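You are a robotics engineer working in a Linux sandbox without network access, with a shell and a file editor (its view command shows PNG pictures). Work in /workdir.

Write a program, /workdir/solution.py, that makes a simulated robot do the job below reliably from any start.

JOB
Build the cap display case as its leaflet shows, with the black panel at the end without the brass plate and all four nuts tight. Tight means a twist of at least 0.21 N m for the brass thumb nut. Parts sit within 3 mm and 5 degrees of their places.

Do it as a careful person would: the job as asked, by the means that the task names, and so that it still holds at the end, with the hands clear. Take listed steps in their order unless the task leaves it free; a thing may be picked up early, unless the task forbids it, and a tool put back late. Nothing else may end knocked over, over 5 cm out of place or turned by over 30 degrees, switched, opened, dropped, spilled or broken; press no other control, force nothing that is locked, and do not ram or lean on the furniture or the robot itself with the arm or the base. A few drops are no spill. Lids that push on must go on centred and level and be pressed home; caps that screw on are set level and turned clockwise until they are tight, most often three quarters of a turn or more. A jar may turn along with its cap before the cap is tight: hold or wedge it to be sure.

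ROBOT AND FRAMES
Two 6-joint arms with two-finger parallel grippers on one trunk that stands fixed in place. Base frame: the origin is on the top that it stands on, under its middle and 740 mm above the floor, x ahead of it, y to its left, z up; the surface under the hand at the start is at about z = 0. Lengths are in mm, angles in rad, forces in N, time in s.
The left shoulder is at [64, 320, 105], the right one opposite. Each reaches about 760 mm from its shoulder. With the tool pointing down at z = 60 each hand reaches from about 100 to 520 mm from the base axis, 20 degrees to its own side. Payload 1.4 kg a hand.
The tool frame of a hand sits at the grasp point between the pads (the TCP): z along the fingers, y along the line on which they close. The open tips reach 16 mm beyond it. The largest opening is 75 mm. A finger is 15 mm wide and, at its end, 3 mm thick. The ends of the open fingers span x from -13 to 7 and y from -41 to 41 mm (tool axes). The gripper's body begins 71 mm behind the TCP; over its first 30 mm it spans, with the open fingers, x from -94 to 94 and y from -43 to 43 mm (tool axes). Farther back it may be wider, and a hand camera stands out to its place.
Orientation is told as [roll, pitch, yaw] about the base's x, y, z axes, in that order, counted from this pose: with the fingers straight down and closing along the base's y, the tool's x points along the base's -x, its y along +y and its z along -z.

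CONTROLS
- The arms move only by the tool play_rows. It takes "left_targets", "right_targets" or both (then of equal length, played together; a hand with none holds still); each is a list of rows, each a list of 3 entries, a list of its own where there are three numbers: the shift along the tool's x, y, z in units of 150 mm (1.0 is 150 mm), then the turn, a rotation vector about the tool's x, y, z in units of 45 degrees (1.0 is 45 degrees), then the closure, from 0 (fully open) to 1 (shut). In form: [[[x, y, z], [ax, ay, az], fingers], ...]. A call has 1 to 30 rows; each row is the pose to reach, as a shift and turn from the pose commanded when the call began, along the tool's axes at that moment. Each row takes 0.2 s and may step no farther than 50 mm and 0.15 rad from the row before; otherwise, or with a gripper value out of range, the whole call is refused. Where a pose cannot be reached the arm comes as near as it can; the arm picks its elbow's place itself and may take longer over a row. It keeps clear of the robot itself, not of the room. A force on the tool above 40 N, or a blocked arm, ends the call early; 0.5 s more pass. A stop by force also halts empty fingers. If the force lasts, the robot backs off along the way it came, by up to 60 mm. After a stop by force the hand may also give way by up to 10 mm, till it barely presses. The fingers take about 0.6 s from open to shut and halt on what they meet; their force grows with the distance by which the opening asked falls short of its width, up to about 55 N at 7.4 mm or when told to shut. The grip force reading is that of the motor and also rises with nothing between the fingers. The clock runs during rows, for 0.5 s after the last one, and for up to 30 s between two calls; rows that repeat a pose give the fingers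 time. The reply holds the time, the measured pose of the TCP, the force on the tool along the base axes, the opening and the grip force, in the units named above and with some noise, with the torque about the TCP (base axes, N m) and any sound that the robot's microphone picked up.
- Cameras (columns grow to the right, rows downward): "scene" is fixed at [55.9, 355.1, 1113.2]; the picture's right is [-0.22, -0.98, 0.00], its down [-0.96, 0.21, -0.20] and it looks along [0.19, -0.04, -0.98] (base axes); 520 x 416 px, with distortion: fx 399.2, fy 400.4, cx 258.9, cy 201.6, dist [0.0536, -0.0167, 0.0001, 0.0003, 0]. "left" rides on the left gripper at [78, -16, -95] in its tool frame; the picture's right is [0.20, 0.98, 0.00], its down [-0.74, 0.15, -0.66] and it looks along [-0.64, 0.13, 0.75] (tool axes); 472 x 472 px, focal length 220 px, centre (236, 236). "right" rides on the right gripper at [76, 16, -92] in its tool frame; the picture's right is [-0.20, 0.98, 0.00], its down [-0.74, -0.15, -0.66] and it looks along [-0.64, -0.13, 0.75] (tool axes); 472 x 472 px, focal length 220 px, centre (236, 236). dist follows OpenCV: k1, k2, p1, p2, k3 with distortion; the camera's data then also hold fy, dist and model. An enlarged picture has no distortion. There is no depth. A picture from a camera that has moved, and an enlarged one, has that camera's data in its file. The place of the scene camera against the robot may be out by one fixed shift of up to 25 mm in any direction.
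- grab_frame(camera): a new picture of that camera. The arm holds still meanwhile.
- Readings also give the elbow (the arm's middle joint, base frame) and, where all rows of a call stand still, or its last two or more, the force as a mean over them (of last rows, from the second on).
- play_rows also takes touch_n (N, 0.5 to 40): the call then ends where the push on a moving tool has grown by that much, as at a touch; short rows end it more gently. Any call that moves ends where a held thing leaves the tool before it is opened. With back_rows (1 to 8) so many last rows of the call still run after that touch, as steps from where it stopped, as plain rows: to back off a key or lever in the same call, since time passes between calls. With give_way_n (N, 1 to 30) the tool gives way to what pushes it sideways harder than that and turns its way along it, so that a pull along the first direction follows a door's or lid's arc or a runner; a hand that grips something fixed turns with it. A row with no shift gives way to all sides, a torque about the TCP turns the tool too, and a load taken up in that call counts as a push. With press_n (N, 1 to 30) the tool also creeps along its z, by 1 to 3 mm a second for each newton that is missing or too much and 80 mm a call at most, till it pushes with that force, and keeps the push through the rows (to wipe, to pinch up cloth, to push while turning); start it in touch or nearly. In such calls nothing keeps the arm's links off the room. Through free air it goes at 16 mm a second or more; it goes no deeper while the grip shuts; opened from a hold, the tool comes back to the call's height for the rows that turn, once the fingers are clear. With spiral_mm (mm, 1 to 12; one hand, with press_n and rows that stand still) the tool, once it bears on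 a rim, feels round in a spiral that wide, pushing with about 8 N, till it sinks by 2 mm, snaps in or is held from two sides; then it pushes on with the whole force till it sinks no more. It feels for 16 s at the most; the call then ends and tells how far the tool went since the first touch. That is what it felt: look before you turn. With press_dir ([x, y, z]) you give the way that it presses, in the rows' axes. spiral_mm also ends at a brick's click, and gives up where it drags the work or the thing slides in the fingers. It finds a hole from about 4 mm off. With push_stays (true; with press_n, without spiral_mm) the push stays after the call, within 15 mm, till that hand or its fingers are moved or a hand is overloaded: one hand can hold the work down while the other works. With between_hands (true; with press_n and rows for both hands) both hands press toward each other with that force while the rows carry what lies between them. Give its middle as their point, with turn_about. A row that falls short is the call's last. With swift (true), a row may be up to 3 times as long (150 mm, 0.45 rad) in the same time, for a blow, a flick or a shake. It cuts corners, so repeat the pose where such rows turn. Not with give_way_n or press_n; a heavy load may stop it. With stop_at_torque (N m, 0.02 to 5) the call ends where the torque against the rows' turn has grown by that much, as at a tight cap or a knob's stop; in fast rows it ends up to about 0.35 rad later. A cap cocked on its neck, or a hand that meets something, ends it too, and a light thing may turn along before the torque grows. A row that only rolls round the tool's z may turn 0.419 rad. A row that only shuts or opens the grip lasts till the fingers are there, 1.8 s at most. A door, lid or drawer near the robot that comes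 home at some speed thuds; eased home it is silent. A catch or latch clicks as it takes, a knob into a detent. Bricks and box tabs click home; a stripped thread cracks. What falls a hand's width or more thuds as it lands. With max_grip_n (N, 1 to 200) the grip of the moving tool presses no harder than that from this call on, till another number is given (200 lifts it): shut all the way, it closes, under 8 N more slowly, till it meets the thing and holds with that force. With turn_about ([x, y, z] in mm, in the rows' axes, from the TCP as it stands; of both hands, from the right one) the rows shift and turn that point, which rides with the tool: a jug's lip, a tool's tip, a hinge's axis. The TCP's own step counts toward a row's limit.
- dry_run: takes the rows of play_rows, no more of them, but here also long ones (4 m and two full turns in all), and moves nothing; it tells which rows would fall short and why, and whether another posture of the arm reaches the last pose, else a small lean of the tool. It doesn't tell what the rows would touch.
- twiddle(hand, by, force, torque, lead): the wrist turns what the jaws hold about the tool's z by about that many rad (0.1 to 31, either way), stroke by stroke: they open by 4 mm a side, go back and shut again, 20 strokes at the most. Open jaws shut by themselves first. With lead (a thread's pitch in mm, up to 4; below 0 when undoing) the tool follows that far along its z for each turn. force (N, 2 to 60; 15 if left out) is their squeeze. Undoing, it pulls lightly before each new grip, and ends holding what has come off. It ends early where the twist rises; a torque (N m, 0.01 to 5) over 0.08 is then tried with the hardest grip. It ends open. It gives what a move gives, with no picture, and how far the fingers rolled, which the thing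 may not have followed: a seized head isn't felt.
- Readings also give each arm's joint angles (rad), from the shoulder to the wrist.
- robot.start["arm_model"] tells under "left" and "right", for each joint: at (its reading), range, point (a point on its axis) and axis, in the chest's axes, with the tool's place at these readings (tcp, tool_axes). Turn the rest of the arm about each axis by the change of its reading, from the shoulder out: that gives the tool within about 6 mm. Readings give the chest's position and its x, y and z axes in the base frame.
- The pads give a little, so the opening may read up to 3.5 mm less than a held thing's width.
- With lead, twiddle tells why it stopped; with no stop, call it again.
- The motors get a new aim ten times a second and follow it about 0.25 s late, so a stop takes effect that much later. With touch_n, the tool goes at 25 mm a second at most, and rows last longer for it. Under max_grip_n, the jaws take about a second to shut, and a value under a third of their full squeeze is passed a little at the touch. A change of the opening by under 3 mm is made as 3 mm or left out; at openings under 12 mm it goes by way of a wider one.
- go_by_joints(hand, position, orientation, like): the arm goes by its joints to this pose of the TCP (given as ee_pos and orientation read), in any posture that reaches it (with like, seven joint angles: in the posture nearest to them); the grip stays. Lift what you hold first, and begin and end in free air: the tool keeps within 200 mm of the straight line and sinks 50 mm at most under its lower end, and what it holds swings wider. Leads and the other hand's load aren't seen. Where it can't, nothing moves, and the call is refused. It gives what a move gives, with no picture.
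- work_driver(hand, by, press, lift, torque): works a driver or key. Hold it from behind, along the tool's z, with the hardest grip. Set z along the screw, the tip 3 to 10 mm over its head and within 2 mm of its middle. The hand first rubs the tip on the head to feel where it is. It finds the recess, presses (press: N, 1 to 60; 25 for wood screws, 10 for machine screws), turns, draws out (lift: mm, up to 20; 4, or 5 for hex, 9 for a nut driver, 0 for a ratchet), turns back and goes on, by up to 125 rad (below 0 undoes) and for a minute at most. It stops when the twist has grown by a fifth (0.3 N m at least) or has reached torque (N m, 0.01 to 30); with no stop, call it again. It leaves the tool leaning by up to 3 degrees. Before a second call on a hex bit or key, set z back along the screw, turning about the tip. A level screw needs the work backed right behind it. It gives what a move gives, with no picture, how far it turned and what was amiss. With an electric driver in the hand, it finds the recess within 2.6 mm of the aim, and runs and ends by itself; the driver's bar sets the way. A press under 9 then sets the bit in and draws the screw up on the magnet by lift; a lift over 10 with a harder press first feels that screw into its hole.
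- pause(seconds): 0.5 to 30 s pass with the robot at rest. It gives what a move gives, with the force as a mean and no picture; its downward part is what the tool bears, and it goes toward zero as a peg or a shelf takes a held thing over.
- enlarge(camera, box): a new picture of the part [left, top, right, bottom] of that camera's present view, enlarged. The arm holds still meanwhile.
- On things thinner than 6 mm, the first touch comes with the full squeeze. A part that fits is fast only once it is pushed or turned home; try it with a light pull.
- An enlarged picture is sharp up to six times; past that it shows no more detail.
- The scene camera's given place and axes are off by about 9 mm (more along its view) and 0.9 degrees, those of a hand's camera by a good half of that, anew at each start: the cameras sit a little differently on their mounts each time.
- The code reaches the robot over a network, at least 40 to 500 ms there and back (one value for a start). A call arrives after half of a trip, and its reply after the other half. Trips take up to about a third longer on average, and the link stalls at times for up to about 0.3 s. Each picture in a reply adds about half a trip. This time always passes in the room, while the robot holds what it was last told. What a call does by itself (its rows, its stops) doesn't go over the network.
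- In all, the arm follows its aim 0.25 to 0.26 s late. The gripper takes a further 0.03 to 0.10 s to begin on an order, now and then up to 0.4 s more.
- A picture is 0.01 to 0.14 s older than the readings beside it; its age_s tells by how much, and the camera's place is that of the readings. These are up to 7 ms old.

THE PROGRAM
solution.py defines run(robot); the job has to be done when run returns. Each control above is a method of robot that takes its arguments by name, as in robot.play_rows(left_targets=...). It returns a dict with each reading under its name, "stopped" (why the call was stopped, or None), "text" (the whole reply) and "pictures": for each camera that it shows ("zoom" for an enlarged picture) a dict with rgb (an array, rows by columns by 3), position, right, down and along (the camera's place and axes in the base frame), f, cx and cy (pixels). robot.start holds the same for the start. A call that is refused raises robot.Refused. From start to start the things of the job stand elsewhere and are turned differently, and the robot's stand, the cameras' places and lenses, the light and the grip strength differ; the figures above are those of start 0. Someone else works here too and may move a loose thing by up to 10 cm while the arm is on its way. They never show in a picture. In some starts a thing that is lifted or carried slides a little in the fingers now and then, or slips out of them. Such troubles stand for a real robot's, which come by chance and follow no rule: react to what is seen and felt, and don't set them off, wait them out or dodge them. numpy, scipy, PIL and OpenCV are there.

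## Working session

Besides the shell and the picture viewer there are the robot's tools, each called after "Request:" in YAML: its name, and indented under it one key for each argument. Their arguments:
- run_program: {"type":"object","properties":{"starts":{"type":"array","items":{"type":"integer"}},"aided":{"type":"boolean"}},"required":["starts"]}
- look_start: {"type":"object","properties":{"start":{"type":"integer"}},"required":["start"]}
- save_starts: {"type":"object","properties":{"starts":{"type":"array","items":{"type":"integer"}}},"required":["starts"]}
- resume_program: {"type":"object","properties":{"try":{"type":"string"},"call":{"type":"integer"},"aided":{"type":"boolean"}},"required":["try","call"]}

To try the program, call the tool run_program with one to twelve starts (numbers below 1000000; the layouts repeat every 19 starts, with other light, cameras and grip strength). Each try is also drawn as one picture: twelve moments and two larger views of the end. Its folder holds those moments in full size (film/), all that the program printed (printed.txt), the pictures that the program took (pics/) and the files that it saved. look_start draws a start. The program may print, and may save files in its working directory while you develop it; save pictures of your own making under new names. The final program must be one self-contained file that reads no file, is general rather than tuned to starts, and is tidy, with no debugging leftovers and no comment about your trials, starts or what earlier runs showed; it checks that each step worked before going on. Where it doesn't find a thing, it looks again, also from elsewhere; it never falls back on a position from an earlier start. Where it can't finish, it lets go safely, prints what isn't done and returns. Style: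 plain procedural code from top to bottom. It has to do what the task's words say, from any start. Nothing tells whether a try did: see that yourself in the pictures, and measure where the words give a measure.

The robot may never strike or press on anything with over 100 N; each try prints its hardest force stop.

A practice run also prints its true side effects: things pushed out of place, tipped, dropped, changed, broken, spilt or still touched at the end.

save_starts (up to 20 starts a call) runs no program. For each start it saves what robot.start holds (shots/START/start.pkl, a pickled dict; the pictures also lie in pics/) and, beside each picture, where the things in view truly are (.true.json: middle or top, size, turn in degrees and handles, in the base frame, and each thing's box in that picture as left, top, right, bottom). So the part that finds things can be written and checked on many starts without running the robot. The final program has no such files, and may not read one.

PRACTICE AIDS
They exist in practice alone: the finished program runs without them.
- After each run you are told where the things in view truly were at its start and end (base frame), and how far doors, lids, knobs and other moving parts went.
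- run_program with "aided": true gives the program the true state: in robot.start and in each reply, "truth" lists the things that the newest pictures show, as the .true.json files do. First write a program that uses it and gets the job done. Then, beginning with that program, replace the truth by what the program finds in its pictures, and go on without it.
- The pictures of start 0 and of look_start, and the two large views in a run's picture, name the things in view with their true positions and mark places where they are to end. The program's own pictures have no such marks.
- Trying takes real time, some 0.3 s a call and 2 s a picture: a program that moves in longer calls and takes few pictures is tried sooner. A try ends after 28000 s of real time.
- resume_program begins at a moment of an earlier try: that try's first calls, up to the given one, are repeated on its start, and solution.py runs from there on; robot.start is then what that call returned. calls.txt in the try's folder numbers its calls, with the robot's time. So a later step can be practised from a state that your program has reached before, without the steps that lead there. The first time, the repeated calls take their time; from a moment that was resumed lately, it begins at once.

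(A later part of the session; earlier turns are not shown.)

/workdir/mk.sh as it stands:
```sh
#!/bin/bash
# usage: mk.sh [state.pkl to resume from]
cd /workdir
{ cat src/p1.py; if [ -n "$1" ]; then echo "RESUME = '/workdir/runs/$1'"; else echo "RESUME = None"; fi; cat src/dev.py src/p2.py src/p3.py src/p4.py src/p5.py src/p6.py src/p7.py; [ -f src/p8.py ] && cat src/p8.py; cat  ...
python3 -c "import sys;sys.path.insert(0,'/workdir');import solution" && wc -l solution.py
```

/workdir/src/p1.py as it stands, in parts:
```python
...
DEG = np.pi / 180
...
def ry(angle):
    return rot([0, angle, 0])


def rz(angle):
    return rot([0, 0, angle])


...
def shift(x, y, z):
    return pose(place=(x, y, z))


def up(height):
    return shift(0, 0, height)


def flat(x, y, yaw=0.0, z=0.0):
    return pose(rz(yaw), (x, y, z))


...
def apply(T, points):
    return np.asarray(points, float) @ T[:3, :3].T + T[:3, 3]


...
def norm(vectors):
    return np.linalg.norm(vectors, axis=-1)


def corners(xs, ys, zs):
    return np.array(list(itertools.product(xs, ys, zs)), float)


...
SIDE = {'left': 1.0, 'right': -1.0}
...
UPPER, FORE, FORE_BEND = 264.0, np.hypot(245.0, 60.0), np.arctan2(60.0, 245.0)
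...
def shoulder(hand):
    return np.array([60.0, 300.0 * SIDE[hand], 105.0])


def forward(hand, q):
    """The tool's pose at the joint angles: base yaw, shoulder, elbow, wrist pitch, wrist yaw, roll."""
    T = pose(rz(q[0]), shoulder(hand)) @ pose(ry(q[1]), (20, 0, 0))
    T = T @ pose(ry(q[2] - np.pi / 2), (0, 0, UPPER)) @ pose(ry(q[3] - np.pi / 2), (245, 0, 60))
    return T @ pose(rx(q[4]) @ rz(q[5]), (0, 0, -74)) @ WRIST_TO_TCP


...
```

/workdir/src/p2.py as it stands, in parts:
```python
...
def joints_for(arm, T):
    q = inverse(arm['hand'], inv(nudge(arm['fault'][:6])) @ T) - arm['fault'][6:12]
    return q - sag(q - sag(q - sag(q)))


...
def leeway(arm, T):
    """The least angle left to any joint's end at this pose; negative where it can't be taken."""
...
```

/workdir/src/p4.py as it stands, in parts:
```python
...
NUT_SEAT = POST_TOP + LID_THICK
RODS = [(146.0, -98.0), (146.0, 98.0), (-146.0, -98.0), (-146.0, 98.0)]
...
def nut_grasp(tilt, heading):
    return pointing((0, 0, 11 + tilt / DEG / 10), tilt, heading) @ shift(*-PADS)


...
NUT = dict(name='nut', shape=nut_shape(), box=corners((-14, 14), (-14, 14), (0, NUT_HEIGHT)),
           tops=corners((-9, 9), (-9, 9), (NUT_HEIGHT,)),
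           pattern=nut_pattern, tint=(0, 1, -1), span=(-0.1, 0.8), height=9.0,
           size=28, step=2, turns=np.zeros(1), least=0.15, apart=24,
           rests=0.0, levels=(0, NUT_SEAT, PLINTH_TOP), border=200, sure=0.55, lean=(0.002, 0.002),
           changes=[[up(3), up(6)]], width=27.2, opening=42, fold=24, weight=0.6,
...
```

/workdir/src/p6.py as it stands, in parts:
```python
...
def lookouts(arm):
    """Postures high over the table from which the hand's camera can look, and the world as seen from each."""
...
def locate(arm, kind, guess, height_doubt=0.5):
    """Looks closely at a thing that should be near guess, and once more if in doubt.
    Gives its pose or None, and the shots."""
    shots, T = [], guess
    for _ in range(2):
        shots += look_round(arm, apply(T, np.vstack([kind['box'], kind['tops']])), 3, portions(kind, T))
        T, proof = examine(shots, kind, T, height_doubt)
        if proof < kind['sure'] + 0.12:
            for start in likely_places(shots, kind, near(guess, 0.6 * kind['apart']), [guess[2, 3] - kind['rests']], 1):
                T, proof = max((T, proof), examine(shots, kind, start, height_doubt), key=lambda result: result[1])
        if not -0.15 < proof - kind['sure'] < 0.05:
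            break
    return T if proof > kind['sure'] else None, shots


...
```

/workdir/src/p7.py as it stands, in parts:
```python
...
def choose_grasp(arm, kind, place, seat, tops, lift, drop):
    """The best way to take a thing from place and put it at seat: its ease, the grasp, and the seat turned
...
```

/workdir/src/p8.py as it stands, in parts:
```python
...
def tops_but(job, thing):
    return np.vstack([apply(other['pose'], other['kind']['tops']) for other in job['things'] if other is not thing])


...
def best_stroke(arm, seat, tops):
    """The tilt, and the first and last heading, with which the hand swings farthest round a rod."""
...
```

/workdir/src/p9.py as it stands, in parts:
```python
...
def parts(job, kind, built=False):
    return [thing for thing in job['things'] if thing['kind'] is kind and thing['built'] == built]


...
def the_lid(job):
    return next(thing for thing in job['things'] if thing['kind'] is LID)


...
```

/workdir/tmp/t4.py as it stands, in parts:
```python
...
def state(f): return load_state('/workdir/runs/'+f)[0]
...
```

```bash
cd /workdir; sed -i "s/if proof < kind\['sure'\] + 0.12:/if proof < kind['sure'] + 0.2:/" src/p6.py; ./mk.sh; python3 mkfinal.py; cat mkfinal.py; cd tmp; cat > t6.py <<'EOF'
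from t4 import *
for f in ['029_start20','027_start1','029_start28']:
    job=state(f+'/state2.pkl'); lid=the_lid(job)['pose']; place=lid@shift(60,48,3.2)
    for nut in parts(job,NUT):
        r={h:choose_grasp(job[h],NUT,nut['pose'],place,tops_but(job,nut),60,8) for h in SIDE}
        print(f,nut['pose'][:3,3].round(),[(h,round(float(v[0]),2),round(np.arccos(-v[1][2,2])/DEG)) for h,v in r.items() if v[1] is not None])
job=state('029_start21/state16.pkl')
for rod in RODS:
    seat=flat(*apply(job['case']['pose'],(*rod,0))[:2],0,NUT_SEAT); print(np.array(best_stroke(job['left'],seat,tops_but(job,None)[:4]-[0,0,20]))/DEG)
t0=time.time(); lookouts(job['left']); print(time.time()-t0)
EOF
python3 t6.py
```

```text
2011 solution.py
LONG 876 126         return np.concatenate([root @ six_of(back @ plinth_s
LONG 884 121             step = -np.linalg.solve(slopes.T * weight @ slop
LONG 1017 122     return any(fit(shots, SHORT['shape'], end, [0.003] * 3 +
LONG 1674 123             worth = {hand: choose_grasp(job[hand], NUT, nut[
LONG 1758 121                 key=lambda thing: choose_grasp(arm, kind, th
LONG 1839 123     steps += [(f'long panel {n}', put_panel, (LONG, flat(0, 
LONG 1840 121     steps += [('the lid', put_lid, (), (find_case, find_lid,
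unused top: []
unused in keep_trying {'trouble'}
unused in carry {'worth'}
1890 lines
import re,ast,sys
out=[]
for n in range(1,10):
    for line in open(f'/workdir/src/p{n}.py'):
        if re.match(r'\s*((log|check|keep|checkpoint|finish)\(|DEV\[)',line) or line.rstrip().endswith('# dev'): continue
        out.append(line.replace('#final ',''))
s=re.sub(r'\n{4,}','\n\n\n',''.join(out)).rstrip()+'\n'
s=re.sub(r'([^\n])\n(\n?)(def |# -----)',lambda m:m[0] if m[1]=='-' else m[1]+'\n\n\n'+m[3],s)
tree=ast.parse(s)
open(sys.argv[1] if len(sys.argv)>1 else '/workdir/final.py','w').write(s)
for k,l in enumerate(s.split('\n'),1):
    if len(l)>120: print('LONG',k,len(l),l[:60])
import builtins
top={t.id for n in tree.body if isinstance(n,ast.Assign) for x in n.targets for t in ast.walk(x) if isinstance(t,ast.Name)}|{n.name for n in tree.body if isinstance(n,(ast.FunctionDef,ast.ClassDef))}|{a.asname or a.name for n in tree.body if isinstance(n,(ast.Import,ast.ImportFrom)) for a in n.names}
used={n.id for n in ast.walk(tree) if isinstance(n,ast.Name) and isinstance(n.ctx,ast.Load)}
print('unused top:',sorted(top-used-{'run'}))
for f in tree.body:
    if isinstance(f,ast.FunctionDef):
        st={n.id for n in ast.walk(f) if isinstance(n,ast.Name) and isinstance(n.ctx,ast.Store)}|{a.arg for n in ast.walk(f) if isinstance(n,ast.arguments) for a in n.args+[x for x in (n.vararg,n.kwarg) if x]}|{n.name for n in ast.walk(f) if isinstance(n,(ast.ExceptHandler,ast.FunctionDef)) and n.name and n is not f}
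        ld={n.id for n in ast.walk(f) if isinstance(n,ast.Name) and isinstance(n.ctx,ast.Load)}
        if st-ld-{'_'}: print('unused in',f.name,st-ld-{'_'})
        und=ld-st-top-set(dir(builtins))
        if und: print('UNDEFINED in',f.name,und)
print(len(s.split('\n')),'lines')
029_start20 [ 179. -250.    1.] [('left', 0.04, 40), ('right', 0.16, 0)]
029_start20 [ 497. -312.    0.] [('left', -1.0, 0), ('right', 0.29, 10)]
029_start20 [ 444. -314.    2.] [('left', -1.0, 0), ('right', 0.3, 5)]
029_start20 [ 128. -201.    1.] [('left', -0.03, 30), ('right', 0.01, 0)]
027_start1 [ 179. -250.    1.] [('left', 0.04, 40), ('right', 0.14, 0)]
027_start1 [ 446. -315.    1.] [('left', -1.0, 0), ('right', 0.3, 5)]
027_start1 [ 498. -312.   -1.] [('left', -1.0, 0), ('right', 0.29, 10)]
027_start1 [ 126. -202.   -1.] [('left', -0.05, 30), ('right', -0.0, 0)]
029_start28 [ 304. -328.   -1.] [('left', -1.0, 0), ('right', 0.3, 0)]
029_start28 [ 366. -239.    0.] [('left', -0.07, 40), ('right', 0.3, 0)]
029_start28 [ 502. -229.    1.] [('left', -1.0, 0), ('right', 0.29, 15)]
029_start28 [ 228. -226.   -0.] [('left', 0.27, 30), ('right', 0.3, 0)]
[ 40.    21.31 -88.69]
[ 20.    43.19 -66.81]
[  15.    -35.27 -120.27]
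[ 30.   -19.29 -99.29]
3.3819973468780518
```

```bash
cd /workdir/tmp; cat > t7.py <<'EOF'
from t4 import *
job=state('027_start1/state2.pkl'); nut=parts(job,NUT)[3]; hand='right'; arm=job[hand]
def terms(q):
    outline = np.vstack([[(88, -17 * SIDE[hand], -112), (45, -10 * SIDE[hand], -118)],
                         corners((-85, 0), (-56, 0, 56), (-60,)), corners((-3,), (-37, 37), (10, -25))])
    points = apply(forward(hand, q), outline)
    root, way = shoulder(hand) + rz(q[0]) @ [20, 0, 0], rz(q[0]) @ ry(q[1]) @ [0, 0, 1]
    ua = norm(points - root - np.clip((points - root) @ way, 0, UPPER)[:, None] * way) - 61
    beyond = abs(points) - [110, 416, 70]
    foot = norm(np.maximum(beyond, 0)) + np.minimum(beyond.max(1), 0) - 2
    return 'ua %.0f(%d) foot %.0f(%d)'%(ua.min(),ua.argmin(),foot.min(),foot.argmin())
R=[]
for tilt in range(0,41,5):
  for hd in range(0,360,8):
    T=flat(*nut['pose'][:2,3])@nut_grasp(tilt*DEG,hd*DEG)
    l=[leeway(arm,up(z)@T) for z in (0,30,60)]
    R.append((min(l),tilt,hd,np.array(l),T))
R.sort(key=lambda r:-r[0])
for r in R[:12]: print(r[1:4],joints_for(arm,r[4]),[terms(joints_for(arm,up(z)@r[4])) for z in (0,60)])
EOF
python3 t7.py; grep -n "grasp\|gripped\|hover" ../runs/029_start20/out.txt ../runs/027_start1/out.txt | cut -c1-150 | head -60
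```

```text
(0, 8, array([0.03, 0.  , 0.03])) [ 0.77 -0.41  2.58  0.99  0.04 -0.65] ['ua 5(5) foot 4(10)', 'ua 10(5) foot 5(10)']
(0, 16, array([-0.01, -0.01,  0.  ])) [ 0.8  -0.4   2.57  0.99  0.04 -0.54] ['ua 12(5) foot -1(10)', 'ua 16(5) foot 1(10)']
(5, 16, array([-0.02, -0.01,  0.01])) [ 0.85 -0.5   2.6   0.97 -0.01 -0.59] ['ua 7(5) foot -3(11)', 'ua 11(5) foot 1(10)']
(5, 8, array([ 0.  , -0.03,  0.03])) [ 0.83 -0.51  2.61  0.99 -0.02 -0.71] ['ua 0(5) foot 2(11)', 'ua 5(5) foot 5(10)']
(10, 16, array([-0.04, -0.02,  0.01])) [ 0.92 -0.6   2.64  0.97 -0.07 -0.65] ['ua 2(5) foot -6(11)', 'ua 6(5) foot 1(10)']
(0, 0, array([-0.01, -0.04,  0.03])) [ 0.74 -0.43  2.59  1.    0.04 -0.76] ['ua -1(5) foot 8(8)', 'ua 4(5) foot 9(8)']
(20, 160, array([-0.04, -0.04,  0.01])) [ 0.81 -0.49  2.59  1.2   0.36  1.99] ['ua -5(4) foot -6(10)', 'ua 4(11) foot 1(10)']
(15, 160, array([-0.04, -0.04,  0.  ])) [ 0.93 -0.54  2.61  1.17  0.29  1.86] ['ua -2(4) foot -6(10)', 'ua 2(11) foot 0(10)']
(0, 24, array([-0.04, -0.04,  0.  ])) [ 0.83 -0.39  2.56  0.98  0.04 -0.43] ['ua 18(0) foot -7(10)', 'ua 21(9) foot 0(10)']
(5, 168, array([-0.05, -0.05, -0.  ])) [ 1.18 -0.62  2.65  1.13  0.13  1.74] ['ua -7(4) foot -1(10)', 'ua 3(11) foot -0(10)']
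(0, 168, array([-0.02, -0.05,  0.  ])) [ 1.32 -0.63  2.67  1.11  0.04  1.6 ] ['ua -2(4) foot -1(10)', 'ua 2(7) foot 0(10)']
(5, 24, array([-0.05, -0.04,  0.  ])) [ 0.88 -0.49  2.6   0.97  0.   -0.47] ['ua 14(5) foot -8(11)', 'ua 18(5) foot 0(10)']
../runs/029_start20/out.txt:24:[369] grasp nut 0.26 tilt 25 [ 0.   0.  13.5]
../runs/029_start20/out.txt:25:[374] hover nut [ 179.8 -249.3    1.1] d [-0.  0. -0.] [ 0.5  0.8 -0. ] yaw 3.6 lean [0. 0.] agree 0.89 
../runs/029_start20/out.txt:38:[484] grasp nut 0.27 tilt 25 [ 0.   0.  13.5]
../runs/029_start20/out.txt:39:[489] hover nut [ 181.2 -250.    -0.7] d [-0. -0. -0.] [ 2.4 -0.   0.1] yaw 3.5 lean [ 0. -0.] agree 0.84 
../runs/029_start20/out.txt:48:[546] grasp nut 0.26 tilt 25 [ 0.   0.  13.5]
../runs/029_start20/out.txt:49:[552] hover nut [ 180.1 -249.5    0.4] d [-0. -0. -0.] [ 0.8 -0.3  0. ] yaw 2.3 lean [ 0. -0.] agree 0.89 
../runs/029_start20/out.txt:58:[610] grasp nut 0.26 tilt 35 [ 0.   0.  14.5]
../runs/029_start20/out.txt:59:[616] hover nut [ 179.6 -249.     1.8] d [-0.  0.  0.] [ 0.1  0.8 -0. ] yaw 2.7 lean [ 0. -0.] agree 0.95 
../runs/029_start20/out.txt:60:[623] gripped 26.5 [-0.02 -0.03  0.01 -2.03 -0.29 -0.07]
../runs/029_start20/out.txt:65:[637] grasp nut 0.29 tilt 10 [ 0.  0. 12.]
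../runs/029_start20/out.txt:66:[642] hover nut [ 496.  -311.3    4.4] d [ 0.  0. -0.] [ 2.3  0.7 -0.1] yaw -9.2 lean [0. 0.] agree 0.62 
../runs/029_start20/out.txt:67:[649] gripped 24.8 [ 0.08  0.01 -0.08 -0.53  0.82 -0.38]
../runs/029_start20/out.txt:82:[670] grasp nut 0.30 tilt 5 [ 0.   0.  11.5]
../runs/029_start20/out.txt:83:[676] hover nut [ 448.  -312.8   -0.7] d [-0. -0.  0.] [ 2.1 -0.7  0.1] yaw 4.4 lean [-0. -0.] agree 0.89 
../runs/029_start20/out.txt:84:[679] gripped 26.5 [-0.14 -0.01  0.02 -0.11 -0.38 -0.28]
../runs/029_start20/out.txt:89:[693] grasp nut 0.28 tilt 20 [ 0.  0. 13.]
../runs/029_start20/out.txt:90:[699] hover nut [ 129.4 -200.8    0.8] d [-0.  0. -0.] [1.6 1.  0.1] yaw -0.1 lean [0. 0.] agree 0.92 
../runs/029_start20/out.txt:99:[761] grasp nut 0.28 tilt 20 [ 0.  0. 13.]
../runs/029_start20/out.txt:100:[767] hover nut [ 127.9 -200.3    1.4] d [-0.  0. -0.] [0.2 1.5 0. ] yaw -1.1 lean [0. 0.] agree 0.95 
../runs/027_start1/out.txt:29:[379] grasp nut 0.30 tilt 0
../runs/027_start1/out.txt:30:[385] hover nut [ 179.1 -249.5    1. ] d [-0.  0.  0.] [ 0.3  0.  -0. ] yaw 1.8 lean [0. 0.] agree 0.91 err[0. 1.]
../runs/027_start1/out.txt:31:[388] gripped 26.8 [ 0.2  -0.04  0.31 -0.72 -0.6   0.5 ]
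../runs/027_start1/out.txt:35:[400] grasp nut 0.30 tilt 0
../runs/027_start1/out.txt:36:[407] hover nut [ 446.  -314.5    1.1] d [-0.  0. -0.] [ 0.5  0.3 -0. ] yaw 3.5 lean [-0.  0.] agree 0.91 err[1. 1.]
../runs/027_start1/out.txt:37:[410] gripped 25.1 [ 0.03 -0.08  0.09  0.78 -0.36  0.91]
../runs/027_start1/out.txt:41:[422] grasp nut 0.29 tilt 10
../runs/027_start1/out.txt:42:[429] hover nut [ 499.1 -312.9   -1.4] d [ 0. -0. -0.] [ 1.3 -0.9  0.1] yaw 0.0 lean [-0. -0.] agree 0.78 err[-1. -0.]
../runs/027_start1/out.txt:43:[434] gripped 26.2 [-0.02  0.26 -0.16  0.77 -0.61  1.38]
../runs/027_start1/out.txt:47:[446] grasp nut 0.24 tilt 0
../runs/027_start1/out.txt:50:[454] hover nut [ 129.9 -199.6   -0.6] d [-0.  0. -0.] [4.  2.6 0.1] yaw -0.0 lean [-0.  0.] agree 0.87 err[-3. -1.]
../runs/027_start1/out.txt:53:[473] gripped 0.0 [  -7.07    1.6    -2.53  -16.85 -211.1   -82.91]
../runs/027_start1/out.txt:62:[530] grasp nut 0.24 tilt 0
../runs/027_start1/out.txt:65:[536] hover nut [ 126.4 -202.2   -0.6] d [0. 0. 0.] [0. 0. 0.] yaw -0.1 lean [-0.  0.] agree 0.00 err[1. 2.]
../runs/027_start1/out.txt:90:[685] grasp nut 0.25 tilt 0
../runs/027_start1/out.txt:93:[692] hover nut [ 128.9 -199.1    0.5] d [ 0. -0. -0.] [2.1 2.  0.1] yaw -0.1 lean [-0.  0.] agree 0.93 err[-2. -1.]
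../runs/027_start1/out.txt:96:[711] gripped 0.0 [  -7.55   -0.96    0.48   93.07 -204.68  -76.87]
../runs/027_start1/out.txt:108:[770] grasp nut 0.24 tilt 0
../runs/027_start1/out.txt:109:[775] hover nut [ 127.2 -200.8    0.7] d [-0.  0. -0.] [ 0.9  1.4 -0. ] yaw -1.7 lean [-0.  0.] agree 0.91 err[-0.  1.]
../runs/027_start1/out.txt:110:[778] gripped 25.1 [ 0.4  -0.05 -0.11  0.1  -0.26  0.33]
../runs/027_start1/out.txt:116:[796] hover lid [344.5 -75.8  -0.1] d [ 0.   0.  -0.1] [ 0.4 -1.5  0.4] yaw 2.1 lean [-0.1  0.1] agree 0.87 err[-1.  1.
../runs/027_start1/out.txt:117:[800] gripped 27.0 [-0.04  0.14  0.33  0.26 -0.67  2.4 ]
../runs/027_start1/out.txt:123:[829] hover plinth [335.4 209.1  -0. ] d [-0.  -0.   0.1] [ 0.  0. -0.] yaw 0.4 lean [-0.  0.] agree 0.90 err[ 0. -0.]
../runs/027_start1/out.txt:124:[833] gripped 11.6
../runs/027_start1/out.txt:128:[865] hover plinth [289.7 125.1  -0.3] d [-0. -0. -0.] [-0.6 -0.5 -0.3] yaw -11.3 lean [0. 0.] agree 0.87 err[1. 1.]
../runs/027_start1/out.txt:129:[868] gripped 5.3
../runs/027_start1/out.txt:133:[898] hover plinth [313.4  83.    0.2] d [-0.   0.  -0.7] [ 2.1 -2.5  0.2] yaw 6.4 lean [0. 0.] agree 0.93 err[-1. -1.]
../runs/027_start1/out.txt:134:[902] gripped 11.6
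../runs/027_start1/out.txt:138:[930] hover plinth [293.5 100.9   0. ] d [-0.  -0.  -0.2] [-0.5 -0.2  0. ] yaw 7.5 lean [-0.  0.] agree 0.91 err[1. 1.]
../runs/027_start1/out.txt:139:[933] gripped 5.3
../runs/027_start1/out.txt:143:[963] hover plinth [301.9  91.9  -0.1] d [-0.   0.   0.1] [ 0.6 -0.3 -0.1] yaw 12.3 lean [0. 0.] agree 0.95 err[-1. -0.
../runs/027_start1/out.txt:144:[966] gripped 11.6
../runs/027_start1/out.txt:149:[989] grasp cap block 0.27 tilt 25
../runs/027_start1/out.txt:150:[995] hover cap block [449.9 582.1   1.6] d [-0. -0. -0.] [ 1.8 -1.1  0.3] yaw 0.5 lean [ 0. -0.] agree 0.48 err[-2. -0
../runs/027_start1/out.txt:151:[998] gripped 20.5 [-0.19  0.19  0.02  1.37 -0.14  1.41]
../runs/027_start1/out.txt:163:[1028] grasp post 0.12 tilt 54
../runs/027_start1/out.txt:164:[1035] hover post [209.  574.4 140.2] d [ 0.  -0.  -0.3] [-1.3  2.   0. ] yaw -21.5 lean [-0.1  0. ] agree 0.62 err[ 1.
../runs/027_start1/out.txt:165:[1038] gripped 21.7 [ 0.15  0.2   0.02  0.39 -0.08  0.56]
../runs/027_start1/out.txt:182:[1066] grasp post -0.03 tilt 45
../runs/027_start1/out.txt:183:[1073] hover post [267.9 547.6 141.6] d [0.  0.1 0. ] [-0.1 -0.6 -0.3] yaw -20.8 lean [-0.1 -0. ] agree 0.59 err[2. 0.]
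../runs/027_start1/out.txt:184:[1076] gripped 21.7 [-0.21  0.13 -0.2   0.6   0.4   1.63]
```

```bash
cd /workdir; ls; ./mk.sh; wc -l solution.py; python3 -m py_compile solution.py && echo ok
```

```text
an0.py
an1.py
an2.py
an3.py
final.py
kin0.py
lab.py
mk.sh
mkfinal.py
mont.py
old
pics
runs
shots
solution.py
src
src_old1
src_old2
src_old3
start0
tmp
2011 solution.py
2011 solution.py
ok
```

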